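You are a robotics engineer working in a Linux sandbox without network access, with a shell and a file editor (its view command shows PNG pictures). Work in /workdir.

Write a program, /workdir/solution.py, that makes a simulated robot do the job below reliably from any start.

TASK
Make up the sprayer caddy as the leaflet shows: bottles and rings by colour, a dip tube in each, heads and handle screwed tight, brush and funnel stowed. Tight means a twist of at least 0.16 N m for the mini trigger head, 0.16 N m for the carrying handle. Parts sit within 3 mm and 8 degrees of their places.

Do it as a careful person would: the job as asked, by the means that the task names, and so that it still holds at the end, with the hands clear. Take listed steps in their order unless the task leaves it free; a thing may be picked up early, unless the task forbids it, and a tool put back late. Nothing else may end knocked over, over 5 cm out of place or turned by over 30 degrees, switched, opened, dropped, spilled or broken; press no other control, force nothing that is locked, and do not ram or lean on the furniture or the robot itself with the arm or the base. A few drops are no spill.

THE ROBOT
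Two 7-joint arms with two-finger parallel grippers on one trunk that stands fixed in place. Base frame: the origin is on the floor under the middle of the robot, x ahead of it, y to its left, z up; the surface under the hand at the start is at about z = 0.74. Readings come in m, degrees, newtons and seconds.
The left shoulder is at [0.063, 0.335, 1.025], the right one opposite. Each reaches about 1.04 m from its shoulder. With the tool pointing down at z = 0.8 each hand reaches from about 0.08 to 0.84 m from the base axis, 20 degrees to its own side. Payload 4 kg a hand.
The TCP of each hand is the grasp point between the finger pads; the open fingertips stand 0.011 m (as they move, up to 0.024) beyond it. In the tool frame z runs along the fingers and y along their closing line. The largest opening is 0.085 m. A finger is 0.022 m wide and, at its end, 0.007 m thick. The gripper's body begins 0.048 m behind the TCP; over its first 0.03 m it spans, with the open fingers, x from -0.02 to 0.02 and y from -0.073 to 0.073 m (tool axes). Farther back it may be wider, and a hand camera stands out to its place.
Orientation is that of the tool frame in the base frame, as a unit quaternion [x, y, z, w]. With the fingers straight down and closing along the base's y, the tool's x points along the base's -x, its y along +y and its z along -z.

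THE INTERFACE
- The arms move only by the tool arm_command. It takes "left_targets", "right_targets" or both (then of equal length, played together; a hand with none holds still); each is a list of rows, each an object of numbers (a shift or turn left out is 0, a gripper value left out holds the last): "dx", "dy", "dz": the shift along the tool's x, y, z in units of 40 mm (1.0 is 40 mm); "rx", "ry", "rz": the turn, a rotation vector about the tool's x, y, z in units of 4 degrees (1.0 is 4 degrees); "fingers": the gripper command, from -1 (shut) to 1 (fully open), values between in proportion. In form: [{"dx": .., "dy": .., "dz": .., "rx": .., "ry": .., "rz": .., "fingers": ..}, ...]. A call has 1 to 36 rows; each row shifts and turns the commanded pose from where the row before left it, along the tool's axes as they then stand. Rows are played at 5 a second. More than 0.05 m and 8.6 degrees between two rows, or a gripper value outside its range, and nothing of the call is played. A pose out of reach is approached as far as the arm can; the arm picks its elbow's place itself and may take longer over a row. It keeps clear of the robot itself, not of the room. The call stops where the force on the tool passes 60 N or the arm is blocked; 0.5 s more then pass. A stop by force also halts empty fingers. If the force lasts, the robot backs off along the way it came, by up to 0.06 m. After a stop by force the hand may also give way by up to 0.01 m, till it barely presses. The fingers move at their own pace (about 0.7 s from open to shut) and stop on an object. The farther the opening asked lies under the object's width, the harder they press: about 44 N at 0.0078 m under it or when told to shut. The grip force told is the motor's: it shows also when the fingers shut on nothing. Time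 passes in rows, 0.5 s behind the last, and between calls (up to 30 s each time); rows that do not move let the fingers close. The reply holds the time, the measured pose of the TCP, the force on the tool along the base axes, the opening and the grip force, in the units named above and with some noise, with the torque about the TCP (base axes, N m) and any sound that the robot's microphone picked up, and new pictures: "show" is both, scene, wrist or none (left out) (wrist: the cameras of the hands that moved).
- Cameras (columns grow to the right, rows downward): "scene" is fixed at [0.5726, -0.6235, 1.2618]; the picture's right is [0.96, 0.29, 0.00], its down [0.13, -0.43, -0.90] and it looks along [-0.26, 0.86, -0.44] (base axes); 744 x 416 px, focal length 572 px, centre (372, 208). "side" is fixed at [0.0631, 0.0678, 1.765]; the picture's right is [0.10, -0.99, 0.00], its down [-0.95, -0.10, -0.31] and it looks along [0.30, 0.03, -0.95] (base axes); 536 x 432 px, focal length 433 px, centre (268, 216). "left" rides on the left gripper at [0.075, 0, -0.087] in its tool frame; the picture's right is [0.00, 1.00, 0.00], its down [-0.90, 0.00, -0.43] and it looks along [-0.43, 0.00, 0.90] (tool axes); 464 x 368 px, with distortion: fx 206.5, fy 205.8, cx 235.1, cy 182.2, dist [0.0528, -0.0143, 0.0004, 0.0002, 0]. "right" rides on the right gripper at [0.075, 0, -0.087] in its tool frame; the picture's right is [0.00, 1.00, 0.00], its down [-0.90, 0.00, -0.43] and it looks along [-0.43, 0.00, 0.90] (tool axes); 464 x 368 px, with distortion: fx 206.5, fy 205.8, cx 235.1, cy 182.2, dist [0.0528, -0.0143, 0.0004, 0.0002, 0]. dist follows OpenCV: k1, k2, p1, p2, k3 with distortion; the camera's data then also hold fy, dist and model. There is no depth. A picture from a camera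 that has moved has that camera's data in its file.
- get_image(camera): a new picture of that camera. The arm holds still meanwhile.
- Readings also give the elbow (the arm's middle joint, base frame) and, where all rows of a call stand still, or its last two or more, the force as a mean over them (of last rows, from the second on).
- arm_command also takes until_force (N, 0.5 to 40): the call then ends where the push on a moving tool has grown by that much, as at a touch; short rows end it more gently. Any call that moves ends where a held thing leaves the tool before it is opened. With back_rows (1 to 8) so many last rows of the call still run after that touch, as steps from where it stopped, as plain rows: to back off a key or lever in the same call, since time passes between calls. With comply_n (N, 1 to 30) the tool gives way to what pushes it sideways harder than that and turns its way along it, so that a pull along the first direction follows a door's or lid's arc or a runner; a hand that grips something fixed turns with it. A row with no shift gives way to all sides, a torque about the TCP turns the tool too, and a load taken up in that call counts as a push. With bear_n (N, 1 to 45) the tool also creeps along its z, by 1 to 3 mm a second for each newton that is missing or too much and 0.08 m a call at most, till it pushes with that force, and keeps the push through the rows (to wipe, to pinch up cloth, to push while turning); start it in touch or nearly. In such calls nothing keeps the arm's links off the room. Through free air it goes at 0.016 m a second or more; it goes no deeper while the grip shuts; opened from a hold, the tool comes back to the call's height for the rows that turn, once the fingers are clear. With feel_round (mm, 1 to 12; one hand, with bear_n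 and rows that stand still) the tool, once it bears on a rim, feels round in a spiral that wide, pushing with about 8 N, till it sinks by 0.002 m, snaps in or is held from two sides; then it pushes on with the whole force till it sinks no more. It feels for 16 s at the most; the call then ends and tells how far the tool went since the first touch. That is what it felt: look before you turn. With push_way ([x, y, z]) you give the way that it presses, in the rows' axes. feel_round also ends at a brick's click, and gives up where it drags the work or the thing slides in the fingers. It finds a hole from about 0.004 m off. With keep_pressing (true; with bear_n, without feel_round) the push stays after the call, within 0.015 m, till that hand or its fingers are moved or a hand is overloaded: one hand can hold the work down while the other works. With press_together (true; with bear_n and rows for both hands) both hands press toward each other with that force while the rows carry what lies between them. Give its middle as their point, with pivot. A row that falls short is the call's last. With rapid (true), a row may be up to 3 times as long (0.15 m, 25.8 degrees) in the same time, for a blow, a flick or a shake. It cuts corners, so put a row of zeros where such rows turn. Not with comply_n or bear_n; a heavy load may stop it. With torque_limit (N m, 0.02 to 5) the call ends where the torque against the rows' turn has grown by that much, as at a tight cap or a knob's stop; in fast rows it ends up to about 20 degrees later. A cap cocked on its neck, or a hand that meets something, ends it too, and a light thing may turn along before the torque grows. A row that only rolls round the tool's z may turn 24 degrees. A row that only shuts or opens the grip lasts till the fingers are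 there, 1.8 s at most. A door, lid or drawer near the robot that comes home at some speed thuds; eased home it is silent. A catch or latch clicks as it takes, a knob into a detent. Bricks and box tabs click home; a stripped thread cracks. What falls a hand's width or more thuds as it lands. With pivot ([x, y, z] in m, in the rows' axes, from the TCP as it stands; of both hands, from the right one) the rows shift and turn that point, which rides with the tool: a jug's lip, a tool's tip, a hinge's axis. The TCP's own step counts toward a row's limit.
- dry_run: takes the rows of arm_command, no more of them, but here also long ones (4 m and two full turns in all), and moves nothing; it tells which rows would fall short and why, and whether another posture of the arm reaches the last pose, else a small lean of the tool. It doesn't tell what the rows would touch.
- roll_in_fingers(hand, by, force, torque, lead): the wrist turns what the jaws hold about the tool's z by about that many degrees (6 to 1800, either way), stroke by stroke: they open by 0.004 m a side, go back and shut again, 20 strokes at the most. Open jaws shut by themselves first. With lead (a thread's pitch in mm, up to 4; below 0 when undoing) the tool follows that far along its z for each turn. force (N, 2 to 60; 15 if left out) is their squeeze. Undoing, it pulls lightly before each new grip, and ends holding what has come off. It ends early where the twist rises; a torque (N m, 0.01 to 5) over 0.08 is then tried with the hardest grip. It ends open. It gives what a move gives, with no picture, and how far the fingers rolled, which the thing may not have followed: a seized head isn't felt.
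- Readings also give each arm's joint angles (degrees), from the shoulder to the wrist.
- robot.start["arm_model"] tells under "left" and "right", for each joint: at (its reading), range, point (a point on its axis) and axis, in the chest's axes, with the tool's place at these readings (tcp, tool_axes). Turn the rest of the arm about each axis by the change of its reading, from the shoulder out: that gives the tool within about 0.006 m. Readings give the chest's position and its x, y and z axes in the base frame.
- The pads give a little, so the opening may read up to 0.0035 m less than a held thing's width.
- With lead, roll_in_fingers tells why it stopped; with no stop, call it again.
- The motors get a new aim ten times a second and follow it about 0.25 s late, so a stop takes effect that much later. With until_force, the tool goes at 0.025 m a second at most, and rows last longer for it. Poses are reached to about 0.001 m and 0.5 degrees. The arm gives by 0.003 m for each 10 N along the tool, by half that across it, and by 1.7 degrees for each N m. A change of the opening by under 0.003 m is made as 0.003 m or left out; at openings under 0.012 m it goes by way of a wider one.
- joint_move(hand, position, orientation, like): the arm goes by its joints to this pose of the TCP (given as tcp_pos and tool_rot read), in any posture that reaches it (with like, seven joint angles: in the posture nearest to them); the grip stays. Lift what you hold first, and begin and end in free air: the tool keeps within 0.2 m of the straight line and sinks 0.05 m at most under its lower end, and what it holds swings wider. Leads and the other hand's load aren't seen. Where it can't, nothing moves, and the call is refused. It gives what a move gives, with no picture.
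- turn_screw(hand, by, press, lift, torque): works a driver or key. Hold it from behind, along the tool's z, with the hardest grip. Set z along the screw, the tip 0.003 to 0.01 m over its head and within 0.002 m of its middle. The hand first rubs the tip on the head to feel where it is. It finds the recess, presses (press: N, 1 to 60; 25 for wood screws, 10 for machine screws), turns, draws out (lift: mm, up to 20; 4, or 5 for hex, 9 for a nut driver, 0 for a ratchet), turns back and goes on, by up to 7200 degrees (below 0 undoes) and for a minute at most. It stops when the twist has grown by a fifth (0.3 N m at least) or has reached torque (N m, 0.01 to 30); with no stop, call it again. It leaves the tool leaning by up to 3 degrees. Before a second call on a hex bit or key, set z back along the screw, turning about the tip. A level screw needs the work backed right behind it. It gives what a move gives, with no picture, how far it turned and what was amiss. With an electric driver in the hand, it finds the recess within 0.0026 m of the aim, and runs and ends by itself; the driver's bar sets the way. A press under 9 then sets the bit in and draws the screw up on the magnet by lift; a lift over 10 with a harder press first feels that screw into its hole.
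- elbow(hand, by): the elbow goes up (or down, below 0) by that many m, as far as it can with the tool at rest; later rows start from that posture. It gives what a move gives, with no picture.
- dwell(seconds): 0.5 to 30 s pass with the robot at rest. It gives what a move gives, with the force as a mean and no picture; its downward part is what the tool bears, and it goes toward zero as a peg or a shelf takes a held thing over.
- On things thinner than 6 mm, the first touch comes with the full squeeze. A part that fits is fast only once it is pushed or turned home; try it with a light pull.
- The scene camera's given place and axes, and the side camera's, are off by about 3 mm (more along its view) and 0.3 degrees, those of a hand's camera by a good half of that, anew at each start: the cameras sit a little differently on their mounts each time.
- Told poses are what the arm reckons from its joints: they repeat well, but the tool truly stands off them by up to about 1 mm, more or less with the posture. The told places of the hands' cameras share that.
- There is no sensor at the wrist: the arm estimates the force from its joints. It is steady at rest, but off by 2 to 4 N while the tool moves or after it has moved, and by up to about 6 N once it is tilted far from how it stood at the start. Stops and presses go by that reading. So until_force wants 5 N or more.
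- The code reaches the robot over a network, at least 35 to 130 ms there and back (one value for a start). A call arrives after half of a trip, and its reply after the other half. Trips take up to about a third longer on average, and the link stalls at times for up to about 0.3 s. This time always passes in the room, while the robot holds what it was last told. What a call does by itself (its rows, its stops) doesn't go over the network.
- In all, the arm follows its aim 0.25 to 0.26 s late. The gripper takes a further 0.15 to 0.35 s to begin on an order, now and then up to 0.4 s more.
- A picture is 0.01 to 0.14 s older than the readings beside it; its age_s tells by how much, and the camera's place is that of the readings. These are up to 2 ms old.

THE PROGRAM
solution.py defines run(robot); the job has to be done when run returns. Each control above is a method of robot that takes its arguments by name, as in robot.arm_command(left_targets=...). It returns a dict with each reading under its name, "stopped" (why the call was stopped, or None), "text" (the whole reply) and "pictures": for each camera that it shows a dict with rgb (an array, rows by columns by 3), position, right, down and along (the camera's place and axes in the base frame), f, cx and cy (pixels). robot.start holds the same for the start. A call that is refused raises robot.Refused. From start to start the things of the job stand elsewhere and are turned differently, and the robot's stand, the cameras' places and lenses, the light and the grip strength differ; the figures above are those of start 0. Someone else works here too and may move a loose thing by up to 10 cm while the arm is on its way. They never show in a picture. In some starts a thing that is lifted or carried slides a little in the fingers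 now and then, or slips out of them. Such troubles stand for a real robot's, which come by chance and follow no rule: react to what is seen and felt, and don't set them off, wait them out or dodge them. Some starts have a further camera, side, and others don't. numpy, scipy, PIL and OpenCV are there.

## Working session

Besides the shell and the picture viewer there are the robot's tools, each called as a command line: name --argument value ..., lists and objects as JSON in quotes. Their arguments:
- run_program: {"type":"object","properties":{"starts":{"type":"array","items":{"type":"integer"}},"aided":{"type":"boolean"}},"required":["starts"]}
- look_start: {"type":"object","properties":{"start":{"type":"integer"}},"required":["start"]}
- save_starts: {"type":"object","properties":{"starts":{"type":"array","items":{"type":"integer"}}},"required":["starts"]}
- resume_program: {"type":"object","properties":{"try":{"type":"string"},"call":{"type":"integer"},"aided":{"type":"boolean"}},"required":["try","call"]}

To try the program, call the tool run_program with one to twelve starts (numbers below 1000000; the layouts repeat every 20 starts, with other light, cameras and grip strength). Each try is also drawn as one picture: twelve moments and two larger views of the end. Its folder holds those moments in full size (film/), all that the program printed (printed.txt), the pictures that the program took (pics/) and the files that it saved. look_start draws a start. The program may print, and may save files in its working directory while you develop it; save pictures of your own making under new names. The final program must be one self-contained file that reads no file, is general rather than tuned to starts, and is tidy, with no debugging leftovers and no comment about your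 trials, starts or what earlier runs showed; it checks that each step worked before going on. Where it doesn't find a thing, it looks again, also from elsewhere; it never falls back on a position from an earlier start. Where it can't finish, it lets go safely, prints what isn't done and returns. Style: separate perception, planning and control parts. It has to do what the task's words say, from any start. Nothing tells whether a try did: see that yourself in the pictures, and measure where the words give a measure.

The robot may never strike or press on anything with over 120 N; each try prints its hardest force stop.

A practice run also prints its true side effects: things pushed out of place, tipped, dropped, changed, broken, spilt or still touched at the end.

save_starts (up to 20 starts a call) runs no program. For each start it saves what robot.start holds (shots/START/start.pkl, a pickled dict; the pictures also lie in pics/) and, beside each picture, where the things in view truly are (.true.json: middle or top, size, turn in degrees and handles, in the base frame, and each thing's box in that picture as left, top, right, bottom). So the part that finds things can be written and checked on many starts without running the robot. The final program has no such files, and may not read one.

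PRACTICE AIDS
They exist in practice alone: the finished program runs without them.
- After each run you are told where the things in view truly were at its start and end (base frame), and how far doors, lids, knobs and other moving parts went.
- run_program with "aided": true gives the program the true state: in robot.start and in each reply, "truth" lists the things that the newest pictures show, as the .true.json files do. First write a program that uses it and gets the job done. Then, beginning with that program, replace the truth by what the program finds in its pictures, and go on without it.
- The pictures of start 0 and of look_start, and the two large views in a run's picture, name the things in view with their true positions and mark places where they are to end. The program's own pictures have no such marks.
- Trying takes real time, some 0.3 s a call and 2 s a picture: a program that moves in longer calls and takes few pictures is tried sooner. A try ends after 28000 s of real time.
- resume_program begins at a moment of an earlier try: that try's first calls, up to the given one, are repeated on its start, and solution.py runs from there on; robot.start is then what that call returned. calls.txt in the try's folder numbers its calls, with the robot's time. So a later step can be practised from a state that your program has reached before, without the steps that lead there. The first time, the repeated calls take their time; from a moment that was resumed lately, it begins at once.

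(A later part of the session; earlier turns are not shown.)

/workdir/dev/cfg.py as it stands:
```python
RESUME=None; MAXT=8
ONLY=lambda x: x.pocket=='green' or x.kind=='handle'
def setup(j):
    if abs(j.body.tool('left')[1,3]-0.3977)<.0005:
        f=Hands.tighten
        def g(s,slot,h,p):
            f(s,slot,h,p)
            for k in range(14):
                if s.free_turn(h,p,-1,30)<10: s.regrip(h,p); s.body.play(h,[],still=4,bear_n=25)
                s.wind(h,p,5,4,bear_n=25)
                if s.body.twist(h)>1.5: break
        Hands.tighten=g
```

```bash
cd /workdir && cat src/c3_scene.py src/f2_moves.py; cat dev/h.py
```

```text
# ======================================================================================
# Perception: what is on the table, kept up to date
# ======================================================================================

FIXED = ("unseen", "neighbours", "leaflet")
PERCHES = dict(tube=10 * MM, brush=8 * MM, funnel=8 * MM, head=11 * MM)      # heights in the rack or on a peg
SURE = (0.7, 0.4, 0.25), (0.3, 0.8, 0.5)      # how well (mm, degrees) the pose in the hand of a part that stood is known
UNSURE = (1.2, 0.4, 1.0), (0.7, 3.0, 1.5)     # and that of one that lay, was handed over or has slid


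@dataclass
class Hold:
    """What is known of a part's pose in the hand from the way it was taken."""
    pose: np.ndarray
    spread: tuple
    tolerance: float = 3.0      # pixels by which the part may be off in the next picture without having slid
    LEAST_SUPPORT = 0.42


def upright(T, height):
    return pose([*T[:2, 3], height], swing(T[:3, 2], Z) @ T[:3, :3])


def settle(thing):
    """Puts a thing back on what it rests on, so that errors of height and tilt do not add up from fit to fit."""
    floors = [TABLE + height for height in (0, PERCHES.get(thing.kind, 0)) if abs(thing.pose[2, 3] - TABLE - height) < 4 * MM]
    if floors and angle_between(thing.pose[:3, 2], Z) < 4 and thing.kind != "funnel":
        thing.pose = upright(thing.pose, floors[0])
    else:
        thing.pose = shifted(thing.pose, max(0, TABLE - carry(thing.pose, thing.shape.corners)[:, 2].min()) * Z)
    return thing


class Scene:
    """The things that are known, and how far the caddy has been made up."""

    def __init__(self, wall):
        self.wall = wall
        self.things = [make("unseen", pose([0, 0, TABLE]))]
        self.last_seen = []     # things that are no longer where they were
        self.slots = [Slot(kind, pocket) for kind in FITS for pocket in (POCKETS if kind in ("bottle", *ON_BOTTLE) else [None])]

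    def one(self, kind):
        return next((thing for thing in self.things if thing.kind == kind), None)

    def others(self, *things):
        return [thing for thing in self.things if thing not in things]

    def load(self, hand):
        return next((thing for thing in self.things if thing.hand == hand), None)

    @property
    def seated(self):
        return [slot.part for slot in self.slots if slot.part]

    @property
    def resting(self):
        return [thing for thing in self.things if not thing.hand]

    def loose(self, kind, colour=None):
        return [thing for thing in self.others(*self.seated) if (thing.kind, thing.colour) == (kind, colour)]

    def slot(self, kind, pocket):
        return next(slot for slot in self.slots if (slot.kind, slot.pocket) == (kind, pocket))

    def area(self, centre=(0.5, 0.1), reach=1.0):
        """The corners of the part of the table that lies round a point."""
        return np.clip(np.array(centre)[:2] + [[-reach], [reach]], [0.21, -0.32], [0.92, self.wall])

    def seat(self, slot):
        """The pose of a part that has just been set into the slot."""
        return self.one("caddy").pose @ pose([*slot.spot, slot.height])

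    def reseat(self):
        """Lets the parts in the caddy follow it."""
        for slot in self.slots:
            if slot.part:
                slot.part.pose = self.seat(slot) @ pose(-slot.fit.thread * slot.done * Z, turn(Z, slot.spin))

    def made_up(self, place):
        """The caddy together with what has been put in, as one thing."""
        parts = [(slot.kind, slot.colour, (*slot.spot, slot.height - slot.fit.thread * slot.done), slot.spin)
                 for slot in self.slots if slot.part]
        return Thing("caddy", made_up_shape(tuple(parts)), place)

    def put_in(self, slot, part, place):
        slot.part, slot.wound, part.hand = part, 0.0, None
        slot.spin = heading((invert(self.seat(slot)) @ place)[:3, 0])
        if slot.kind == "bottle":
            slot.spin -= wrap(slot.spin, 90)
        self.reseat()

    def lose(self, thing):
        """Forgets a thing's place; the parts in the caddy go with it."""
        self.things = self.others(thing, *self.seated * (thing.kind == "caddy"))
        self.last_seen.append(thing)

    def add(self, thing):
        self.things.append(settle(make(thing.kind, thing.pose, thing.colour)))
        if thing.kind == "caddy":
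            self.things += self.seated
            self.reseat()
        elif thing.kind == "rack" and not self.one("neighbours"):
            self.things.append(make("neighbours", thing.pose))

    def usual_places(self, kind):
        rack = self.one("rack")
        places = np.array([rack.pose @ pose(np.array(place) * MM) for place in RACK_PLACES.get(kind, []) if rack])
        return places[is_vacant(make(kind, np.eye(4)), places, self.things)] if len(places) else []

    def find(self, views, kind, colour=None, area=None, fallen=False):
        """Searches the views for one more thing of a kind, and adds it if the sighting that is returned is credible.

        A fallen thing may have come to rest on others, at any angle, or in one of its own slots.
        """
        thing = self.made_up(np.eye(4)) if kind == "caddy" else make(kind, np.eye(4), colour)
        guesses, floors = list(self.usual_places(kind)), [TABLE + 4 * MM * (kind == "head")]
        if fallen and self.one("caddy"):
            floors += [TABLE + height for height in (0.035, 0.06, 0.085, 0.11)]
            guesses += [self.seat(slot) for slot in self.slots if (slot.kind, slot.colour, slot.part) == (kind, colour, None)]
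        for place in self.usual_places(kind) if kind != "funnel" else ():
            sighting = examine(Evidence(views, self.things), thing.at(place), (3, 3, 0.7), 0.01)
            if sighting.credible:
                break
        else:
            sighting = search(views, self.things, thing, self.area() if area is None else area, floors, guesses, fallen)
        if sighting.credible:
            self.add(sighting.thing)
        return sighting

    def recheck(self, thing, views, near):
        """Tells whether a resting thing may still be there. Good views of it, or a clear shift, correct its pose."""
        if thing.kind == "caddy":
            self.reseat()
        evidence = Evidence(views, self.others(thing))
        trusted = near and (stands(thing) or len(views) > 1)
        sighting = examine(evidence, thing.at(thing.pose), *freedom(thing))
        if sighting.in_sight and (sighting.support < 0.62 or (trusted and thing.kind == "head")):
            sighting = polish(evidence, sighting, *freedom(thing), tries=2 * (sighting.support < 0.62))
        if sighting.in_sight and not sighting.credible and thing.kind == "caddy":
            sighting = examine(Evidence(views, self.others(thing, *self.seated)), self.made_up(thing.pose), *freedom(thing))
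        shift = carry(sighting.thing.pose, thing.shape.centre) - thing.centre
        if sighting.credible and (trusted or np.linalg.norm(shift[:2]) > 5 * MM):
            thing.pose = sighting.thing.pose
            settle(thing)
            self.reseat()
        return sighting.credible or not sighting.in_sight

    def review(self, views, focus, reach=0.05):
        """Fits the things round a point anew and glances at the others; those that have gone are lost and returned."""
        gone = []
        for thing in self.others(*self.seated):
            if thing.hand or thing.kind in FIXED:
                continue
            near = thing.shape.distance(carry(invert(thing.pose), [focus]))[0] <= reach
            if not near:
                if len(views) > 1 or thing.kind in ("tube", "brush") or not views[0].covers(*views[0].project(thing.centre), 10):
                    continue
                match, seen = Evidence(views, self.others(thing)).match(thing, thing.pose[None])
                if seen[0] < 0.4 or match[0] > -0.25:
                    continue
            if not self.recheck(thing, views, near):
                gone.append(thing)
        for thing in gone:
            self.lose(thing)
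        return gone

    def measure_load(self, part, view, hold):
        """Fits a held part in its hand. It is near the pose in which it was taken, unless it has slid since."""
        evidence = Evidence([view], self.others(part))
        down = np.abs(view.tools[part.hand][2, :3]) * [1, 0, 1]
        pinch = (fingertip(view.openings[part.hand]) - 5 * MM) * Z

        def after_slide(T):
            return examine(evidence, part.at(T, part.hand), np.hypot(0.5, 4 * down), (0.7, 10, 1), pinch)

        best = examine(evidence, part.at(hold.pose, part.hand), *hold.spread, blurs=(2, 1.3, 0.9, 0.7))
        slid = after_slide(part.pose)
        if best.support < 0.55 or view.shift(part, (slid if slid.quality > best.quality + 0.04 else best).thing) > hold.tolerance:
            starts = np.array([shifted(turned(part.pose, Y, angle, pinch), drop * down)
                               for angle in range(-60, 61, 4) for drop in (0, 4 * MM, 8 * MM, 14 * MM)])
            starts = distinct(part, starts[np.argsort(-evidence.match(part, starts)[0])], 2.5 * MM, 8)
            slid = max([slid] + [after_slide(T) for T in starts], key=lambda option: option.quality + 0.02 * (option is slid))
            if view.shift(part, slid.thing) > hold.tolerance and slid.quality > best.quality - 0.03:
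                best, hold.pose, hold.spread = slid, slid.thing.pose, UNSURE
        if best.support > Hold.LEAST_SUPPORT:
            part.pose, hold.tolerance = best.thing.pose, 1.6
        return best

    def measure_offered(self, part, views):
        """Fits a held part as the other hand's camera sees it, and returns that sighting."""
        evidence, spread = Evidence(views, self.others(part)), (3, min(6, np.degrees(0.004 / part.shape.radius)))
        sighting = examine(evidence, part.at(part.pose, part.hand), *spread, blurs=(4, 3, 2, 1.3, 0.9, 0.7))
        return polish(evidence, sighting, *spread, tries=2 + 5 * (sighting.support < 0.65))

    def aim(self, slot, views):
        """The slot's seat as the views show it. A bottle has play in its pocket, and so has the tube in the bottle."""
        self.reseat()
        seat = self.seat(slot)
        if slot.kind in ON_BOTTLE:
            stack = [other.part for other in self.slots if other.pocket == slot.pocket and other.part]
            unknowns = [Unknown(part, (1.0, 1.0, 0.7), (0.01, 0.01, 1.5)) for part in stack]
            fit_edges(unknowns, views, self.things, blurs=(2, 1.3, 0.9, 0.7))
            shares = [dict(bottle=1.0, ring=0.5, tube=2.0)[part.kind] for part in stack]
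            seat[:2, 3] = np.average([part.pose[:2, 3] for part in stack], axis=0, weights=shares)
            self.reseat()
        return seat

    def inspect(self, slot, views):
        """Tells whether the slot's part is seen where it belongs. Of a screwed part, it also measures the spin."""
        self.reseat()
        part, evidence = slot.part, Evidence(views, self.others(slot.part))
        spread = (1.5, 1.5, 2), (1.5, 1.5, 8 if slot.fit.thread else 2)
        sighting = examine(evidence, part.at(part.pose), *spread)
        if slot.fit.thread and sighting.support < 0.55:
            sighting = max((examine(evidence, part.at(part.pose @ spin), *spread) for spin in spins(0)), key=lambda s: s.support)
        found = sighting.thing.pose
        if slot.fit.thread and sighting.credible:
            slot.spin = heading((invert(self.seat(slot)) @ found)[:3, 0])
            self.reseat()
        return sighting.support > 0.45 and gap(found, part.pose) < 4 * MM and angle_between(found[:3, 2], Z) < 7
# ======================================================================================
# Control: getting about and looking round
# ======================================================================================

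GUARD = 12.0        # the push, in newtons, at which a move among the things gives up
PITCHED = turn(Y, -25) @ FACING         # the hand's camera looks straight down


class Pilot:
    """Moves the hands along planned routes and takes the pictures that the scene needs."""

    def __init__(self, body, scene):
        self.body, self.scene = body, scene

    def posture(self, hand):
        return Posture(self.body.joints(hand), self.body.tool(hand), self.body.opening(hand), self.scene.load(hand))

    def space(self, hand):
        arm, other = self.body.arms[OTHER[hand]], self.posture(OTHER[hand])
        return Space(self.body.arms[hand], self.scene.resting + other.bodies(), self.scene.wall,
                     np.vstack([arm.balls(other.joints)[0], arm.trunk]))

    def check_load(self, hand):
        part = self.scene.load(hand)
        if part and not self.body.holds(hand):
            raise Trouble(f"the {part.name} slipped out of the {hand} hand")

    def creep(self, hand, *stops, still=0):
        """A straight move that gives up at a touch."""
        arrived = self.body.move(hand, *stops, step=0.01, still=still, until_force=GUARD)
        self.check_load(hand)
        if not arrived:
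            raise Trouble(f"the {hand} hand met something on its way")

    def route(self, hand, goal):
        return Router(self.space(hand), self.posture(hand), goal).find()

    def follow(self, hand, legs):
        posture = self.posture(hand)
        for leg in legs:
            start, end = self.body.tool(hand), leg.poses[-1]
            if leg.joints is not None:
                arrived = self.body.move_joints(hand, leg)
            elif posture.lowest(end) < min(OPEN_AIR, posture.lowest(start) + 0.02):
                arrived = self.body.move(hand, end, step=0.01, until_force=GUARD)
            else:
                arrived = self.body.move(hand, end, step=0.03 if posture.lowest(start) < OPEN_AIR else 0.045)
            self.check_load(hand)
            if not arrived or gap(self.body.tool(hand), end) > 0.01:
                raise Trouble(f"the {hand} hand was held up on its way")

    def travel(self, hand, goal):
        legs = self.route(hand, goal)
        if legs is None and self.posture(hand).lowest(self.body.tool(hand)) < OPEN_AIR:
            self.creep(hand, shifted(self.body.tool(hand), 0.04 * Z))
            legs = self.route(hand, goal)
        if legs is None:
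            raise Trouble(f"no free route for the {hand} hand")
        self.follow(hand, legs)

    def park(self, hand):
        if gap(self.body.tool(hand), PARKED[hand]) > 0.01:
            self.travel(hand, PARKED[hand])

    def look(self, hand):
        self.body.rest(hand)
        self.check_load(hand)
        return self.body.look(hand)

    def look_from(self, hand, tools):
        """A view from the first of the tool poses that the hand can get to; None if there is none."""
        space, posture = self.space(hand), self.posture(hand)
        q, margins = self.body.arms[hand].solve(tools)
        for T, usable in zip(tools, (margins > 2) & (space.elbow_room(q) > 0.012)):
            if usable and space.carrying(T, posture.opening, posture.load) > Router.MARGIN:
                legs = self.route(hand, T)
                if legs is not None:
                    self.follow(hand, legs)
                    return self.look(hand)
        return None

    def overlook(self, hand, tool, point):
        """Views (one or none) from straight above a point, with the hand turned as it will be for its work there."""
        aside = (point - carry(tool, CAMERA[:3, 3])) * [1, 1, 0]
        rise = max(0.02, OPEN_AIR + 0.005 - self.posture(hand).lowest(tool))
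        view = self.look_from(hand, [shifted(tool, share * aside + (rise + more) * Z)
                                     for share in (1, 0.6, 0) for more in (0, 0.03, 0.06)])
        return [view] if view else []

    def scan(self, hand, stations):
        """Views from those of the stations (x, y, z, rotation) that the hand can get to, or near to."""
        views = []
        for *place, rotation in stations:
            inward = unit([0.45 - place[0], self.body.arms[hand].shoulder[1] / 2 - place[1], 0])
            views.append(self.look_from(hand, [pose(place + pull * inward + rise * Z, rotation)
                                               for pull in (0, 0.04, 0.08) for rise in (0, 0.03, 0.06)]))
        return [view for view in views if view]

    def scan_table(self):
        """Views of the whole table from both hands, which also calibrate their cameras."""
        left = min(0.33, self.scene.wall - 0.1)
        stations = dict(left=[(0.375, left, 1.02, FACING), (0.49, left, 1.0, PITCHED), (0.49, 0.18, 1.0, PITCHED), (0.375, 0.18, 1.02, FACING)],
                        right=[(0.375, -0.22, 1.02, FACING), (0.51, -0.22, 1.0, PITCHED), (0.51, -0.02, 1.0, PITCHED), (0.375, -0.02, 1.02, FACING)])
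        views = []
        for hand in HANDS:
            self.park(OTHER[hand])
            if not self.scene.load(hand):
                self.body.grip(hand, WIDEST)
            views += self.scan(hand, stations[hand])
        return views

    def scan_round(self, point, height=0.95):
        """Views of the table round a point from the nearer hand, or the one that is empty."""
        hand = min(HANDS, key=lambda hand: abs(self.body.arms[hand].shoulder[1] - point[1]) + 0.3 * bool(self.scene.load(hand)))
        self.park(OTHER[hand])
        if not self.scene.load(hand):
            self.body.grip(hand, WIDEST)
        x, y = np.clip(point[:2], [0.3, -0.25], [0.62, self.scene.wall - 0.12])
        return self.scan(hand, [(x + dx, y + dy, height, FACING) for dx, dy in ((-0.07, -0.06), (0.03, 0.0), (-0.07, 0.06))])
# ---- development harness ----
import sys,time,pickle,os,traceback,builtins,resource
np.set_printoptions(precision=4,suppress=True,linewidth=200,legacy='1.25')
exec(open('/workdir/dev/cfg.py').read())
D=dict(calls=0,pics=0,t=0,job=None,truth=[],n=0); LOG=open('log.txt','w',buffering=1); VIEWS=open('views.pkl','wb'); T0=time.time()
def log(*a): builtins.print(f"{D['t']:.0f}s c{D['calls']} u{time.process_time():.0f}",*a,file=LOG)
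SHORT=[]
class Abort(BaseException): pass
def print(*a):
    e=sys.exc_info()[1]
    if e and not isinstance(e,(Trouble,Moved)): log(traceback.format_exc()); SHORT.append(traceback.format_exc()[-500:])
    log('PRINT',*a); SHORT.append(f"{D['t']:.0f}s "+' '.join(map(str,a))[:150])
    if len(SHORT)>=globals().get('MAXT',99): raise Abort()
class Proxy:
    def __init__(s,r): s.r=r; s.start=r.start; s.Refused=r.Refused
    def __getattr__(s,n):
        def f(**k):
            try: r=getattr(s.r,n)(**k)
            except s.Refused as e: log('REFUSED',n,str(e)[:200]); raise
            finally: D['calls']+=1
            D['t']=r.get('time_s',D['t'])
            if r.get('truth'): t=r['truth']; D['truth']=t['things'] if isinstance(t,dict) else t
            if n=='get_image': D['pics']+=1
            else:
                h=k.get('hand') or ('left' if 'left_targets' in k else 'right'); rows=k.get(h+'_targets',[])
                extra=[l[:160] for l in r['text'].split('\n') if not l.startswith(('left_','right_','chest','time_s')) and not any(w in l for w in('joints allow','stops so far','hardest press of'))]
                log('   .',n[:5],h[0],len(rows),{a:b for a,b in k.items() if a in('until_force','bear_n','torque_limit')} or '',np.array(r[h+'_tcp_pos']),'F',r[h+'_force'],'Mz',r[h+'_torque'][2],'w',r[h+'_opening'],r[h+'_grasp_force'],'q',np.round(r[h+'_joint angles']).astype(int),*extra)
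            return r
        return f
def dump_things(): return [(t.kind,t.pose.copy(),t.colour,t.hand) for t in D['job'].scene.things]
def picture(tag,view,things,others):
    os.makedirs('ov',exist_ok=True); t=things[0]; c=carry(view.placed(t),t.shape.centre); u,d=view.project(c); r=max(28,min(200,1.5*t.shape.radius*view.focal[0]/max(d,.03))); k=300/(2*r)
    im=cv2.warpAffine(view.rgb,np.array([[k,0,150-k*u[0]],[0,k,150-k*u[1]]]),(300,300),flags=cv2.INTER_CUBIC)
    for t in things:
        for p in visible_edges(view,t,others,step=max(1.5,5/k))[1]: cv2.circle(im,tuple(np.round(((p-u)*k+150)*16).astype(int)),12,(255,0,255),-1,cv2.LINE_AA,4)
    D['n']+=1; cv2.putText(im,f"{D['n']} {tag}",(3,14),0,.45,(255,255,0),1); cv2.imwrite(f"ov/{D['n']:03d}.jpg",im[...,::-1]); return f"ov{D['n']}"
def wrap_method(cls,name,after=None,before=None):
    f=getattr(cls,name)
    def g(self,*a,**k):
        b=before(self,*a,**k) if before else None
        r=f(self,*a,**k)
        if after: after(self,r,b,*a,**k)
        return r
    setattr(cls,name,g)
def dp(A,B): return f"d{((B[:3,3]-A[:3,3])*1000).round(1)} r{np.degrees(rotation_vector(B[:3,:3]@A[:3,:3].T)).round(1)}"
def terr(thing,P):
    c=carry(P,thing.shape.centre); k=[t for t in D['truth'] if thing.kind in t['name'] and (not thing.colour or thing.colour in t['name'])]
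    k=min(k,key=lambda t:np.linalg.norm(np.array(t['centre'])-c),default=None)
    return '' if k is None or np.linalg.norm(k['centre']-c)>.05 else f"truth-est {((k['centre']-c)*1000).round(1)} tilt {k.get('tilt')}"
def sg(s): return f"m{s.match:.2f} s{s.support:.2f}"
def _view(self,r,b,camera,pic):
    r.index=D['pics']; pickle.dump((r.index,camera,{k:v for k,v in pic.items() if k!='rgb'},cv2.imencode('.png',r.rgb)[1],self.mounts.get(camera,np.eye(4)),r.tools,r.openings,r.table_colour,dump_things() if D['job'] else []),VIEWS); VIEWS.flush()
wrap_method(Body,'view',_view)
wrap_method(Body,'calibrate',lambda s,r,b,h,v:log('calib',h,(r[:3,3]*1000).round(2)))
_search=search
def search(views,known,thing,*a,**k):
    r=_search(views,known,thing,*a,**k); v=min(views,key=lambda v:np.linalg.norm(v.project(r.thing.centre)[0]-[232,150])+1e3*(v.hand is None))
    log('search',r.thing.name,sg(r),r.credible,r.thing.centre,f'tilt {angle_between(r.thing.pose[:3,2],Z):.0f}',terr(r.thing,r.thing.pose),picture('find '+sg(r),v,[r.thing],known)); return r
_examine=examine
def examine(*a,**k): D['last']=r=_examine(*a,**k); return r
_polish=polish
def polish(*a,**k): D['last']=r=_polish(*a,**k); return r
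wrap_method(Scene,'recheck',lambda s,r,b,t,v,near:log(' recheck',t.name,r,sg(D['last']),dp(b,t.pose),terr(t,t.pose),f'v{v[-1].index}',picture('re '+sg(D['last']),v[-1],[t],s.things) if (not r or t is D.get('target')) else ''),lambda s,t,v,near:t.pose.copy())
wrap_method(Scene,'measure_load',lambda s,r,b,t,v,h:log(' load',t.name,sg(r),dp(b[0],r.thing.pose),(t.pose[:3,3]*1000).round(1),terr(t,v.placed(t)),f'v{v.index}','SLID'*(h.pose is not b[0]),f'px{v.shift(t.at(b[1],t.hand),t):.1f}',picture('load '+sg(r),v,[r.thing],s.others(t))),lambda s,t,v,h:(h.pose,t.pose.copy()))
wrap_method(Scene,'measure_offered',lambda s,r,b,t,v:log(' offered',t.name,sg(r),dp(t.pose,r.thing.pose),f'v{v[-1].index}',picture('offer '+sg(r),v[-1],[r.thing],s.others(t))))
wrap_method(Scene,'aim',lambda s,r,b,slot,v:log(' aim',r[:3,3],dp(s.seat(slot),r),v and picture('aim',v[-1],[x.part for x in s.slots[::-1] if x.pocket==slot.pocket and x.part and slot.kind in ON_BOTTLE] or [s.one('caddy')],s.things)))
wrap_method(Scene,'inspect',lambda s,r,b,slot,v:log(' inspect',slot.name,r,sg(D['last']),dp(slot.part.pose,D['last'].thing.pose),terr(slot.part,slot.part.pose),f'v{v[-1].index}',picture('insp '+sg(D['last']),v[-1],[D['last'].thing],s.others(slot.part))))
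wrap_method(Hands,'put_away',None,lambda s,p:log('PUTAWAY',p.name))
wrap_method(Hands,'retighten',None,lambda s,slot:log('RETIGHTEN',slot.name))
def sd(st): return f"{st.hand} tilt {angle_between(st.tool[:3,2],-Z):.0f} w{st.grasp.width/MM:.0f} at {st.tool[:3,3]} cost {st.cost:.2f} open {st.opening:.3f} rise {st.rise:.3f}"
wrap_method(Hands,'take',None,lambda s,p,st,lr:(D.update(target=p),log('TAKE',p.name,sd(st),lr)))
wrap_method(Hands,'hand_over',None,lambda s,p,m:log('HANDOVER',p.name,m.taker,m.place[:3,3],f'{m.cost:.2f}'))
wrap_method(Hands,'set_down',None,lambda s,p,st:log('SETDOWN',p.name,sd(st)))
wrap_method(Hands,'fit',lambda s,r,b,p,slot,st:(log('DONE',slot.name),checkpoint()),lambda s,p,slot,st:log('FIT',slot.name,sd(st)))
wrap_method(Hands,'press_in',lambda s,r,b,p,slot,st:log(' in:',slot.kind,r,'calls',D['calls']-b,dp(st.tool,s.body.tool(st.hand)),'seat',st.place[:3,3]),lambda *a:D['calls'])
wrap_method(Hands,'tighten',lambda s,r,b,slot,*a:log(' tight',slot.kind,f'from {b:.0f} turned {b-slot.spin:.0f} spin {wrap(slot.spin):.0f}'),lambda s,slot,*a:slot.spin)
wrap_method(Hands,'wind',lambda s,r,b,h,*a,**k:log(f'  wind {r:.1f} twist {s.body.twist(h)} w{s.body.opening(h)}'))
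wrap_method(Body,'track',None,lambda s,h,g,*a:log('    . off',((s.tool(h)[:3,3]-g[:3,3])*1000).round(1)) if gap(s.tool(h),g)>.0012 else 0)
wrap_method(Job,'hunt',lambda s,r,b,*a:log('HUNT',*a,s.wanted(*a)))
def checkpoint():
    j=D['job']; sc=j.scene; os.makedirs('cp',exist_ok=True)
    pickle.dump(dict(things=dump_things(),slots=[(sc.things.index(x.part) if x.part else None,x.spin,x.done) for x in sc.slots],wall=sc.wall,mounts=j.body.mounts,colours=j.body.table_colours,start={k:v for k,v in D['start'].items() if k not in('pictures','truth')},calls=D['calls']),open(f"cp/{D['calls']}.pkl",'wb')); log('CHECKPOINT',D['calls'])
wrap_method(Job,'survey',lambda s,r,b:(log('SURVEYED wall',s.scene.wall,len(s.scene.things)),checkpoint()))
def run(robot):
    cv2.setNumThreads(1); p=Proxy(robot); D['start']=robot.start; cp=None
    if RESUME:
        cp=pickle.load(open(f'/workdir/runs/{RESUME[0]}/cp/{RESUME[1]}.pkl','rb')); D['start']=p.start=cp['start']; D['calls']=cp['calls']
    try:
        D['job']=j=Job(p)
        if cp:
            j.body.readings=robot.start; j.body.aims={h:j.body.tool(h) for h in HANDS}; sc=j.scene; sc.wall=cp['wall']; sc.things=[make(k,P,c) for k,P,c,h in cp['things']]; j.body.mounts=cp['mounts']; j.body.table_colours=cp['colours']; j.survey=lambda:None
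            for x,(i,spin,done) in zip(sc.slots,cp['slots']): x.part=None if i is None else sc.things[i]; x.spin=spin; x.done=done
        if 'ONLY0' in globals(): globals()['ONLY']=ONLY0(j)
        for x in j.scene.slots:
            if not ONLY(x): x.failures=99
        if 'setup' in globals(): setup(j)
        j.run()
    except Abort: pass
    except Exception: log(traceback.format_exc()); SHORT.append(traceback.format_exc()[-900:])
    builtins.print('\n'.join(SHORT[-14:]),f"\nsim {D['t']:.0f} cpu {time.process_time():.0f} real {time.time()-T0:.0f} calls {D['calls']} mem {resource.getrusage(0).ru_maxrss//1024}")
```

```bash
cd /workdir && cat src/e2_grasps.py src/e3_plan.py
```

```text
# ======================================================================================
# Planning: grasps
# ======================================================================================

@dataclass(eq=False)
class Grasp:
    tool: np.ndarray    # the tool's pose in the part's frame
    width: float
    cost: float
    final: bool         # whether the part can be fitted with it


def pinches(width, edge, tilts, sides=(0,), end=1, overlap=6.0, offset=0.0, cost=0.0, final=False):
    """Grasps across a part's z axis, given in millimetres.

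    The fingers come from the top (end 1) or the bottom (end -1), lean by the tilt, and reach as far as the edge.
    Coming from the side, they pass the axis by the overlap. The offset moves them along their closing line.
    """
    grasps = []
    for tilt, side, flip in itertools.product(tilts, sides, (1, -1)):
        radial, closing = turn(Z, side).T[:2]
        sin, cos = np.sin(np.radians(tilt)), np.cos(np.radians(tilt))
        approach, across = sin * radial - end * cos * Z, cos * radial + end * sin * Z
        corner = np.interp(tilt, [0, 15, 45, 70, 90], [-11, -5, 0, overlap / 2, overlap]) * radial + edge * Z
        tcp = (corner + 11 * across + offset * closing) * MM - fingertip(width * MM) * approach
        axes = np.array([np.cross(flip * closing, approach), flip * closing, approach]).T
        grasps.append(Grasp(pose(tcp, axes), width * MM, cost + (tilt / 100 if final else 0), final))
    return grasps


def clamps(width, middle, closing, overlap=4.0, cost=0.0):
    """Grasps from both sides (y) of a part, closing along its x or z through a point, given in millimetres."""
    grasps = []
    for side, lean, flip in itertools.product((1, -1), (0, 20, -20, 40, -40), (1, -1)):
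        approach = turn(closing, lean) @ (side * Y)
        tcp = (np.array(middle) + overlap * approach) * MM - fingertip(width * MM) * approach
        axes = np.array([np.cross(flip * closing, approach), flip * closing, approach]).T
        grasps.append(Grasp(pose(tcp, axes), width * MM, cost + abs(lean) / 200, False))
    return grasps


def shows_end(shape, grasp):
    """How much the hand's own camera sees of the end of the part that goes in first."""
    end = shape.corners[shape.corners[:, 2] < shape.low[2] + 4 * MM]
    in_tool = carry(invert(grasp.tool), end)
    in_camera = carry(invert(CAMERA), in_tool)
    seen = np.abs(in_camera[:, 1]) < 0.8 * in_camera[:, 2]
    seen &= ~hand_shape(round(grasp.width, 3), False).hides(CAMERA[:3, 3], in_tool)
    return (seen & ~shape.hides(carry(grasp.tool, CAMERA[:3, 3]), end)).mean()


@lru_cache(maxsize=None)
def grasps_of(kind):
    around = range(0, 360, 30)
    if kind == "bottle":
        grasps = (pinches(42, 48, (0, 15, 30, 45), final=True)
                  + pinches(19.4, 84, (0, 15, 30), sides=(0, 30, 60), cost=0.6, final=True)
                  + pinches(42, 8, (70, 90), overlap=10, cost=0.2) + pinches(42, 30, (70, 90), overlap=10, end=-1, cost=0.2))
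    elif kind == "ring":
        grasps = pinches(32, 1.8, (0, 10, 20, 30, 45), final=True)
    elif kind == "tube":
        grasps = (pinches(12, 87.5, (0, 12, 24, 36), final=True) + pinches(12, 87.5, (60, 90), overlap=4, cost=0.3)
                  + pinches(13, 82, (60, 90), end=-1, overlap=4, cost=0.3) + pinches(4.2, 25, (90,), overlap=2, cost=0.5))
    elif kind == "brush":
        grasps = (pinches(14.7, 80, (0, 15, 30, 45, 60), final=True) + pinches(14.7, 88, (30, 45, 60), cost=0.3, final=True)
                  + pinches(11.8, 10, (70, 90), overlap=4, cost=0.2) + pinches(11.8, 45, (45, 70), end=-1, overlap=4, cost=0.2))
    elif kind == "funnel":
        grasps = (pinches(44, 55, (0, 20, 40, 60), final=True) + pinches(4.6, 56, (0,), offset=19.7, cost=0.3, final=True)
                  + pinches(44, 55, (90,), overlap=8, cost=0.2) + pinches(8.6, 26, (45, 70, 90), end=-1, overlap=4, cost=0.3)
                  + pinches(44, 68, (45, 70), end=-1, cost=0.4))
    elif kind == "handle":
        grasps = pinches(16.2, 131, (0,), final=True) + pinches(16.2, 131, (25, 45), sides=(0, 180), cost=0.3)
        for edge in (40, 65, 90):
            grasps += pinches(14, edge, (50, 70, 90), around, cost=abs(edge - 65) / 200)
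            grasps += pinches(14, edge + 22, (50, 70), around, end=-1, cost=abs(edge - 65) / 200)
    else:
        grasps = (pinches(18.4, 29, (0,), final=True)
                  + pinches(18.4, 29, (25, 45, 70, 90), sides=(0, 180), overlap=10, cost=0.4)
                  + pinches(27, 8, (45, 70, 90), range(0, 360, 15), end=-1, overlap=7, cost=0.25)
                  + pinches(27, 14, (0, 25, 45, 70, 90), range(0, 360, 15), end=-1, overlap=7)
                  + pinches(27, 11, (70, 90), range(0, 360, 15), end=-1, overlap=3, cost=0.35)
                  + pinches(27, 1, (45, 70), around, overlap=7, cost=0.3)
                  + clamps(45.8, (2, 0, 22.9), Z, cost=0.3) + clamps(49.5, (9.8, 0, 38), X, cost=0.5))
    shape = shape_of(kind, "red")
    part = [Thing(kind, shape, np.eye(4))]
    grasps = [grasp for grasp in grasps if grasp.width < 5 * MM and kind == "funnel"
              or separation(whole_hand(grasp.width + 0.008), grasp.tool, part) > 1 * MM]
    shown = {grasp: shows_end(shape, grasp) for grasp in grasps if grasp.final}
    for grasp, share in shown.items():
        grasp.cost += 0.7 * ramp(share / max(shown.values()), 0.65, 0.1)
    return grasps
# ======================================================================================
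# Planning: bringing a part from where it is to where it belongs
# ======================================================================================

BACK_OFF = 0.045        # how far from a grasp the open hand stands before it goes in
HOVER = 0.006           # how far over its slot's mouth a part is lined up
TIGHTENING = dict(left=1, right=-1)     # the way the last joint goes while it tightens a thread
MEETING_POINTS = np.array([[0.46, 0.03, 1.01], [0.52, 0.0, 1.03], [0.44, -0.04, 1.04]])


@dataclass(eq=False)
class Stop:
    """A hand at a resting part, to take it or to leave it there."""
    hand: str
    grasp: Grasp
    place: np.ndarray           # the part's pose
    cost: float
    opening: float = None       # of the hand while it comes or goes empty
    rise: float = None          # the part moves straight up or down by this much
    way: np.ndarray = None      # and above that, by this vector from or to the open
    in_slot: bool = False

    @property
    def tool(self):
        return self.place @ self.grasp.tool

    @property
    def backed_off(self):
        return advanced(self.tool, -BACK_OFF)

    @property
    def lifted(self):
        return shifted(self.tool, self.rise * Z)

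    @property
    def clear(self):
        return shifted(self.lifted, self.way)


@dataclass(eq=False)
class Meeting:
    """One hand passing a part to the other."""
    taker: str
    grasp: Grasp                # the taker's
    place: np.ndarray           # the part's pose
    cost: float


@dataclass
class Plan:
    """How a whole way to the slot begins: the grip, and where the part goes from there."""
    cost: float = np.inf
    start: Stop = None
    step: object = None         # a Stop or a Meeting


def cheapest(options, default=None):
    return min(options, key=lambda option: option.cost, default=default)


@lru_cache(maxsize=4096)
def side_by_side(kind, held, grasp):
    """The ways in which a second hand can take its grasp while the first has the part, with their costs."""
    found = []
    giver, taker = (whole_hand(g.width + 0.014) for g in (held, grasp))
    for spin in spins(KINDS[kind].turns, 12):
        tool = spin @ grasp.tool
        room = FAR if angle_between(tool[:3, 2], held.tool[:3, 2]) > 60 else 0
        for giver_back, taker_back in ((0, 0), (0, 0.02), (0.02, 0), (0, BACK_OFF), (BACK_OFF, 0)):
            other = Thing("gripper", giver, advanced(held.tool, -giver_back))
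            room = separation(taker, advanced(tool, -taker_back), [other], room)
        if room > 4 * MM:
            found.append((0.5 * ramp(room, 0.012, 0.004), Grasp(tool, grasp.width, grasp.cost, grasp.final)))
    return sorted(found, key=lambda entry: entry[0])


class Planner:
    """Chooses hands and grasps for one part: straight to its slot, by a handover, or by setting it down on the way."""

    HANDOVER_COST, SET_DOWN_COST = 1.2, 1.8

    def __init__(self, arms, things, wall, joints, part, least_room=1.5 * MM, misses=()):
        self.arms, self.wall, self.joints, self.part, self.least_room = arms, wall, joints, part, least_room
        self.misses = misses        # tool poses at which a step has failed
        self.things = [thing for thing in things if thing is not part and not thing.hand]
        self.nodes = list(itertools.product(HANDS, grasps_of(part.kind)))
        self.spaces = {hand: Space(arms[hand], self.things, wall, arms[OTHER[hand]].trunk) for hand in HANDS}
        self.meetings = {}

    def complete(self, stop, rise, ways):
        """Checks the stop for room and works out how the hand comes and goes; False if there is too little."""
        space, grasp, tool = self.spaces[stop.hand], stop.grasp, stop.tool
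        rooms = []
        for play in (0.007, 0.004):
            shape = whole_hand(grasp.width + 2 * play)
            room = space.room(shape, tool)
            if room > self.least_room:
                room = min([room] + [space.room(shape, advanced(tool, -BACK_OFF * k / 3)) for k in (1, 2, 3)])
            rooms.append((min(room, 3 * MM) + play / 4, room, grasp.width + 2 * play))
            if room > 3 * MM:
                break
        _, room, stop.opening = max(rooms)
        if room < self.least_room:
            return False
        stop.rise = rise
        room = min([room] + [space.room(whole_hand(grasp.width), T) for T in line(tool, stop.lifted, 0.015)])
        load = self.part.at(invert(grasp.tool))
        for stop.way in ways if room > self.least_room else ():
            way_room = min(min(space.room(whole_hand(grasp.width), T), separation(load.shape, T @ load.pose, self.things))
                           for T in line(stop.lifted, stop.clear, 0.01))
            if way_room > self.least_room and space.arm.solve(stop.clear)[1][0] > 1:
                stop.cost += 0.6 * ramp(min(room, way_room), 5 * MM, 0) + 0.15 * (stop.opening < grasp.width + 0.01)
                return True
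        return False

    def stops(self, nodes, places, rise, ways=(0.02 * Z,), preference=None):
        """For each (hand, grasp) that can work at one of the places, its best stop."""
        found = {}
        for hand in HANDS:
            arm, space = self.arms[hand], self.spaces[hand]
            options = [Stop(hand, grasp, place, grasp.cost) for owner, grasp in nodes if owner == hand for place in places]
            options = [stop for stop in options if stop.tool[2, 2] < 0.1
                       and space.bounds(whole_hand(stop.grasp.width + 0.008), stop.tool) > self.least_room]
            if not options:
                continue
            tools = np.array([[stop.tool, stop.backed_off, shifted(stop.tool, (rise + 0.02) * Z)] for stop in options])
            q, margins = arm.solve(tools)
            elbow_room = space.elbow_room(q).reshape(-1, 3).min(axis=1)
            q, margins = q.reshape(-1, 3, 7), margins.reshape(-1, 3).min(axis=1)
            good = (margins > 1) & (elbow_room > 0.012) & (np.ptp(q, axis=1).max(axis=1) < 60)
            costs = 0.4 * ramp(margins, 14, 0) + 0.2 * (1 + tools[:, 0, 2, 2]) + 0.3 * ramp(elbow_room, 0.035, 0.012)
            costs += 0.4 * ramp(np.abs(tools[:, 0, 1, 3] - arm.shoulder[1]), 0.45, 0.7)
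            costs += preference(options, q[:, 0]) if preference else np.abs(q[:, 0, 6] - self.joints[hand][6]) / 1200
            for miss in self.misses:
                alike = np.einsum("nij,ij->n", tools[:, 0, :3, :3], miss[:3, :3]) > 1 + 2 * np.cos(np.radians(25))
                costs += 0.3 * alike * (np.linalg.norm(tools[:, 0, :3, 3] - miss[:3, 3], axis=1) < 0.025)
            for k in np.flatnonzero(good)[np.argsort(costs[good])]:
                stop, node = options[k], (hand, options[k].grasp)
                stop.cost += costs[k]
                rivals = found.get(node, [])
                if len(rivals) < 3 and all(stop.cost < rival.cost - 0.1 for rival in rivals) and self.complete(stop, rise, ways):
                    found[node] = rivals + [stop]
        return {node: cheapest(stops) for node, stops in found.items()}

    def picks(self, nodes, place):
        """The stops at which the part can be taken from a place and lifted free of what it rests in."""
        heights = np.arange(0.012, 0.13, 0.004)
        free = (h for h in heights if separation(self.part.shape, shifted(place, h * Z), self.things) > 4 * MM)
        return self.stops(nodes, place @ spins(KINDS[self.part.kind].turns), next(free, heights[-1]) + 4 * MM)

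    def fittings(self, slot, seat, nodes):
        """The stops at which the part can go into its slot."""
        ways = [0.02 * Z]
        if slot.fit.slide:
            ways = [0.07 * Z, 0.07 * seat[:3, 1] * np.sign(slot.spot[1]) + 0.01 * Z]
        elif slot.kind == "handle":
            sides = sorted((sign * axis for axis in seat[:3, :2].T for sign in (1, -1)), key=lambda side: side @ [1, 0.5, 0])
            ways = [0.1 * Z] + [0.12 * side + 0.01 * Z for side in sides[:2]]

        def room_to_tighten(options, q):
            """The last joint should have far to go, and a nozzle should end up turned away from the holes."""
            costs = np.abs(q[:, 6] + 130 * TIGHTENING[options[0].hand]) / 1000
            if slot.kind == "head":
                nozzles = np.array([heading(stop.place[:3, 0]) for stop in options]) - 360 * slot.fit.thread / LEAD - 25
                hole = np.array(BRUSH_HOLE if slot.spot[1] > 0 else FUNNEL_HOLE) * MM
                costs += 0.4 * ramp(np.abs(wrap(nozzles - heading(seat[:3, :2] @ (hole - slot.spot)))), 100, 50)
            return costs

        ends = self.stops([node for node in nodes if node[1].final],
                          shifted(seat, slot.fit.slide * Z) @ spins(4 if slot.kind == "bottle" else 0),
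                          slot.fit.depth - slot.fit.slide + HOVER, ways, room_to_tighten if slot.fit.thread else None)
        for stop in ends.values():
            stop.in_slot = True
        return ends

    def meeting(self, giver, held, grasp):
        """Where in the air the other hand can take the part over with the grasp; None if nowhere."""
        taker, best = OTHER[giver], None
        for tightness, turned_grasp in side_by_side(self.part.kind, held, grasp)[:4]:
            grasps = {giver: held, taker: turned_grasp}
            across = unit(grasps["right"].tool[:3, 2] - grasps["left"].tool[:3, 2])
            middle = (held.tool[:3, 3] + turned_grasp.tool[:3, 3]) / 2
            turns = [turn(Z, yaw) @ turn(X, lean) @ turn(Y, roll) @ swing(across, Y)
                     for yaw in (0, -25, 25) for lean in (0, -20, 20) for roll in range(0, 360, 20)]
            places = np.array([pose(point - R @ middle, R) for R in turns for point in MEETING_POINTS
                               if max(R[2] @ g.tool[:3, 2] for g in grasps.values()) < 0.1]).reshape(-1, 4, 4)
            if not len(places):
                continue
            costs, postures = np.full(len(places), tightness), {}
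            for hand, g in grasps.items():
                postures[hand], margins = self.arms[hand].solve(places @ g.tool)
                costs += 0.3 * ramp(margins, 30, 8) + 0.15 * (1 + (places @ g.tool)[:, 2, 2]) + 99 * (margins < 8)
                costs += np.abs(postures[hand][:, 6] - self.joints[hand][6]) / 2000
            for k in np.argsort(costs)[:12]:
                if costs[k] < (best.cost if best else 9) and self.can_meet(places[k], grasps, {h: postures[h][k] for h in HANDS}):
                    best = Meeting(taker, turned_grasp, places[k], costs[k])
                    break
        return best

    def can_meet(self, place, grasps, postures):
        for hand, other in OTHER.items():
            arm, tool = self.arms[hand], place @ grasps[hand].tool
            space = Space(arm, self.things, self.wall, self.arms[other].balls(postures[other])[0])
            tools = [tool, advanced(tool, -BACK_OFF - 0.02)]
            q, margins = arm.solve(tools)
            if (margins.min() < 4 or space.elbow_room(q).min() < FAR
                    or min(space.room(whole_hand(grasps[hand].width + 0.014), T) for T in tools) < FAR):
                return False
        return separation(self.part.shape, place, self.things) >= FAR

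    def connect(self, starts, ends):
        """The cheapest way from a start to an end, both given by (hand, grasp), with one handover at most."""
        best = cheapest((Plan(starts[node].cost + ends[node].cost, starts[node], ends[node])
                         for node in starts if node in ends), Plan())
        pairs = [(start.cost + end.cost + self.HANDOVER_COST, start, end)
                 for start, end in itertools.product(starts.values(), ends.values()) if start.hand != end.hand]
        for cost, start, end in sorted(pairs, key=lambda pair: pair[0])[:80]:
            if cost < best.cost - 0.3:
                key = start.hand, start.grasp, end.grasp
                if key not in self.meetings:
                    self.meetings[key] = self.meeting(*key)
                if self.meetings[key] and cost + self.meetings[key].cost < best.cost:
                    best = Plan(cost + self.meetings[key].cost, start, self.meetings[key])
        return best

    def from_rest(self, place, ends):
        """The picks at a place, and the best plan that begins with one of them."""
        starts = self.picks(list(ends), place)
        if cheapest((Plan(starts[node].cost + ends[node].cost) for node in starts), Plan()).cost > self.HANDOVER_COST + 0.3:
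            starts |= self.picks([node for node in self.nodes if node not in ends], place)
        return starts, self.connect(starts, ends)

    def free_spots(self, count):
        """Points on the table with much room round them, the roomiest first."""
        spots = box(np.arange(0.37, 0.66, 0.015), np.arange(-0.1, self.wall - 0.08, 0.015), [TABLE])
        room = np.minimum(0.1, self.wall - 0.04 - spots[:, 1])
        for thing, height in itertools.product(self.things, (0.01, 0.1)):
            room = np.minimum(room, thing.shape.distance(carry(invert(thing.pose), spots + height * Z)))
        room -= 0.05 * np.linalg.norm(spots[:, :2] - [0.45, 0.15], axis=1)
        chosen = []
        for spot in spots[np.argsort(-room)]:
            if len(chosen) < count and all(np.linalg.norm(spot - other) > 0.07 for other in chosen):
                chosen.append(spot)
        return chosen

    def set_downs(self, nodes):
        """Stops at which the part can be left on the table, grouped by spot and by the way it rests there."""
        kind, shape = KINDS[self.part.kind], self.part.shape
        for spot, up in itertools.product(self.free_spots(3), kind.ups[:kind.steady]):
            places = []
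            for yaw, spin in itertools.product(range(0, 360, 30), spins(1 if up[2] > 0.99 else kind.turns, 2)):
                R = turn(Z, yaw) @ swing(up, Z) @ spin[:3, :3]
                places.append(pose(spot - [*(R @ shape.centre)[:2], (shape.corners @ R[2]).min()], R))
            places = [place for place in places if separation(shape, place, self.things) > 0.015]
            yield self.stops(nodes, places, 0.015)

    def detour(self, starts, ends):
        """The cheapest plan that sets the part down and takes it up anew."""
        best = Plan()
        nodes = sorted(starts, key=lambda node: starts[node].cost)[:12]
        for stops in self.set_downs(nodes):
            first = cheapest((Plan(starts[node].cost + stop.cost + self.SET_DOWN_COST, starts[node], stop)
                              for node, stop in stops.items()), Plan())
            if first.cost < best.cost - 0.6:
                first.cost += self.from_rest(first.step.place, ends)[1].cost
                best = cheapest([best, first])
        return best

    def plan(self, slot, seat, held=None, detours=True):
        """The plan for a resting part, or for one that is held with a grasp."""
        if held:
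            node = self.part.hand, held
            starts = {node: Stop(*node, None, 0.0)}
            best = self.connect(starts, self.fittings(slot, seat, [node]))
            if best.cost < held.cost + self.HANDOVER_COST:
                return best
            ends = self.fittings(slot, seat, self.nodes)
            best = cheapest([best, self.connect(starts, ends)])
        else:
            ends = self.fittings(slot, seat, self.nodes)
            starts, best = self.from_rest(self.part.pose, ends)
        if detours and ends and best.cost > self.HANDOVER_COST + self.SET_DOWN_COST + 0.5:
            best = cheapest([best, self.detour(starts, ends)])
        return best
```

```bash
cd /workdir && for s in 2 5 7; do echo "== $s"; awk '/FIT handle/{f=1} f' runs/024_start$s/log.txt | grep -E "wind| in:|tight|inspect| load|PRINT|FIT" | tail -32 | cut -c1-170; done
```

```text
== 2
583s c296 u63   wind 9.9 twist 0.11 w0.018
585s c297 u63   wind 10.3 twist 0.02 w0.018
587s c298 u63   wind 10.1 twist 0.05 w0.018
588s c299 u63   wind 10.1 twist 0.17 w0.018
590s c300 u63   wind 9.9 twist 0.02 w0.018
604s c307 u63   wind 9.8 twist 0.12 w0.018
606s c308 u64   wind 9.9 twist 0.07 w0.018
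608s c309 u64   wind 10.2 twist 0.07 w0.018
609s c310 u64   wind 10.0 twist -0.03 w0.018
611s c311 u64   wind 9.8 twist -0.05 w0.018
613s c312 u64   wind 9.9 twist 0.08 w0.018
614s c313 u64   wind 10.1 twist 0.11 w0.018
616s c314 u64   wind 10.0 twist 0.06 w0.018
618s c315 u64   wind 10.0 twist 0.0 w0.018
619s c316 u64   wind 9.8 twist 0.01 w0.018
621s c317 u64   wind 10.1 twist 0.08 w0.018
622s c318 u64   wind 9.9 twist 0.15 w0.018
624s c319 u64   wind 10.1 twist 0.13 w0.018
626s c320 u64   wind 9.9 twist 0.16 w0.018
627s c321 u64   wind 9.9 twist 0.09 w0.018
629s c322 u64   wind 9.7 twist -0.04 w0.018
631s c323 u64   wind 10.6 twist -0.08 w0.018
632s c324 u64   wind 9.8 twist 0.04 w0.018
646s c331 u64   wind 10.0 twist 0.14 w0.018
648s c332 u64   wind 9.9 twist 0.15 w0.018
650s c333 u64   wind 9.8 twist 0.28 w0.018
651s c334 u64   wind 10.0 twist 0.35 w0.018
653s c335 u64   wind 3.9 twist 1.06 w0.0184
654s c336 u64   wind 2.5 twist 1.2 w0.0196
654s c336 u64  tight handle from -165 turned 1085 spin -170
660s c341 u65  inspect handle False m0.36 s0.75 d[ 0.4 -1.9  3.6] r[-0.2  0.1 -0. ]  v52 ov61
663s c342 u65 PRINT Not done: bottle at the yellow pocket, bottle at the red pocket, bottle at the blue pocket, ring at the yellow pocket, ring at the red pocket, ring at
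== 5
681s c392 u64   wind 10.3 twist 0.11 w0.018
682s c393 u64   wind 9.7 twist 0.2 w0.018
684s c394 u64   wind 10.2 twist 0.18 w0.018
686s c395 u64   wind 9.9 twist 0.13 w0.018
687s c396 u64   wind 9.6 twist 0.13 w0.018
689s c397 u64   wind 10.0 twist 0.14 w0.018
703s c404 u64   wind 10.1 twist 0.18 w0.018
704s c405 u64   wind 9.9 twist 0.14 w0.018
706s c406 u64   wind 10.1 twist 0.08 w0.018
708s c407 u64   wind 9.9 twist 0.07 w0.018
709s c408 u64   wind 10.2 twist 0.07 w0.018
711s c409 u64   wind 9.8 twist 0.01 w0.018
712s c410 u64   wind 10.2 twist 0.13 w0.018
714s c411 u64   wind 9.7 twist 0.09 w0.018
716s c412 u64   wind 9.9 twist 0.06 w0.018
717s c413 u64   wind 10.4 twist 0.13 w0.018
719s c414 u64   wind 9.7 twist 0.16 w0.018
720s c415 u65   wind 10.0 twist 0.16 w0.018
722s c416 u65   wind 10.0 twist 0.09 w0.018
724s c417 u65   wind 10.0 twist 0.14 w0.018
725s c418 u65   wind 10.1 twist 0.14 w0.018
727s c419 u65   wind 9.7 twist 0.15 w0.018
728s c420 u65   wind 10.0 twist 0.05 w0.018
730s c421 u65   wind 10.3 twist 0.15 w0.018
744s c428 u65   wind 9.8 twist 0.25 w0.018
746s c429 u65   wind 9.8 twist 0.26 w0.018
747s c430 u65   wind 10.2 twist 0.47 w0.018
749s c431 u65   wind 3.9 twist 1.03 w0.0195
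750s c432 u65   wind 2.6 twist 1.11 w0.0207
750s c432 u65  tight handle from -150 turned 1086 spin -156
756s c437 u65  inspect handle True m0.32 s0.74 d[ 0.4 -1.9  2.3] r[-1.3  0.2 -0. ]  v60 ov74
760s c438 u65 PRINT Not done: bottle at the yellow pocket, bottle at the red pocket, bottle at the blue pocket, ring at the yellow pocket, ring at the red pocket, ring at
== 7
758s c410 u66   wind 9.9 twist 0.09 w0.018
760s c411 u66   wind 10.3 twist 0.11 w0.018
761s c412 u66   wind 9.7 twist 0.1 w0.018
763s c413 u66   wind 10.0 twist 0.13 w0.018
778s c420 u66   wind 9.9 twist 0.22 w0.018
780s c421 u66   wind 10.3 twist 0.13 w0.018
781s c422 u66   wind 9.8 twist 0.07 w0.018
783s c423 u66   wind 10.2 twist 0.2 w0.018
784s c424 u66   wind 9.8 twist 0.15 w0.018
786s c425 u66   wind 9.8 twist 0.17 w0.018
788s c426 u66   wind 10.2 twist 0.15 w0.018
790s c427 u66   wind 10.3 twist 0.16 w0.018
791s c428 u66   wind 9.7 twist 0.15 w0.018
793s c429 u66   wind 10.2 twist 0.05 w0.018
794s c430 u66   wind 10.0 twist 0.05 w0.018
796s c431 u66   wind 10.1 twist 0.07 w0.018
798s c432 u66   wind 9.9 twist 0.01 w0.018
799s c433 u66   wind 9.7 twist 0.09 w0.018
801s c434 u66   wind 10.0 twist 0.12 w0.018
803s c435 u66   wind 10.2 twist 0.08 w0.018
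804s c436 u66   wind 10.1 twist 0.02 w0.018
806s c437 u66   wind 9.8 twist 0.09 w0.018
820s c444 u66   wind 9.7 twist 0.07 w0.018
822s c445 u66   wind 10.2 twist 0.05 w0.018
823s c446 u67   wind 9.7 twist 0.12 w0.018
825s c447 u67   wind 9.8 twist 0.26 w0.018
826s c448 u67   wind 9.8 twist 0.29 w0.018
828s c449 u67   wind 3.8 twist 1.02 w0.0187
829s c450 u67   wind 2.6 twist 1.14 w0.0199
829s c450 u67  tight handle from 45 turned 1085 spin 40
836s c455 u67  inspect handle True m0.34 s0.72 d[-0.2 -1.9  3. ] r[-0.2  0.2 -0. ]  v61 ov68
840s c456 u67 PRINT Not done: bottle at the yellow pocket, bottle at the red pocket, bottle at the blue pocket, ring at the yellow pocket, ring at the red pocket, ring at
```

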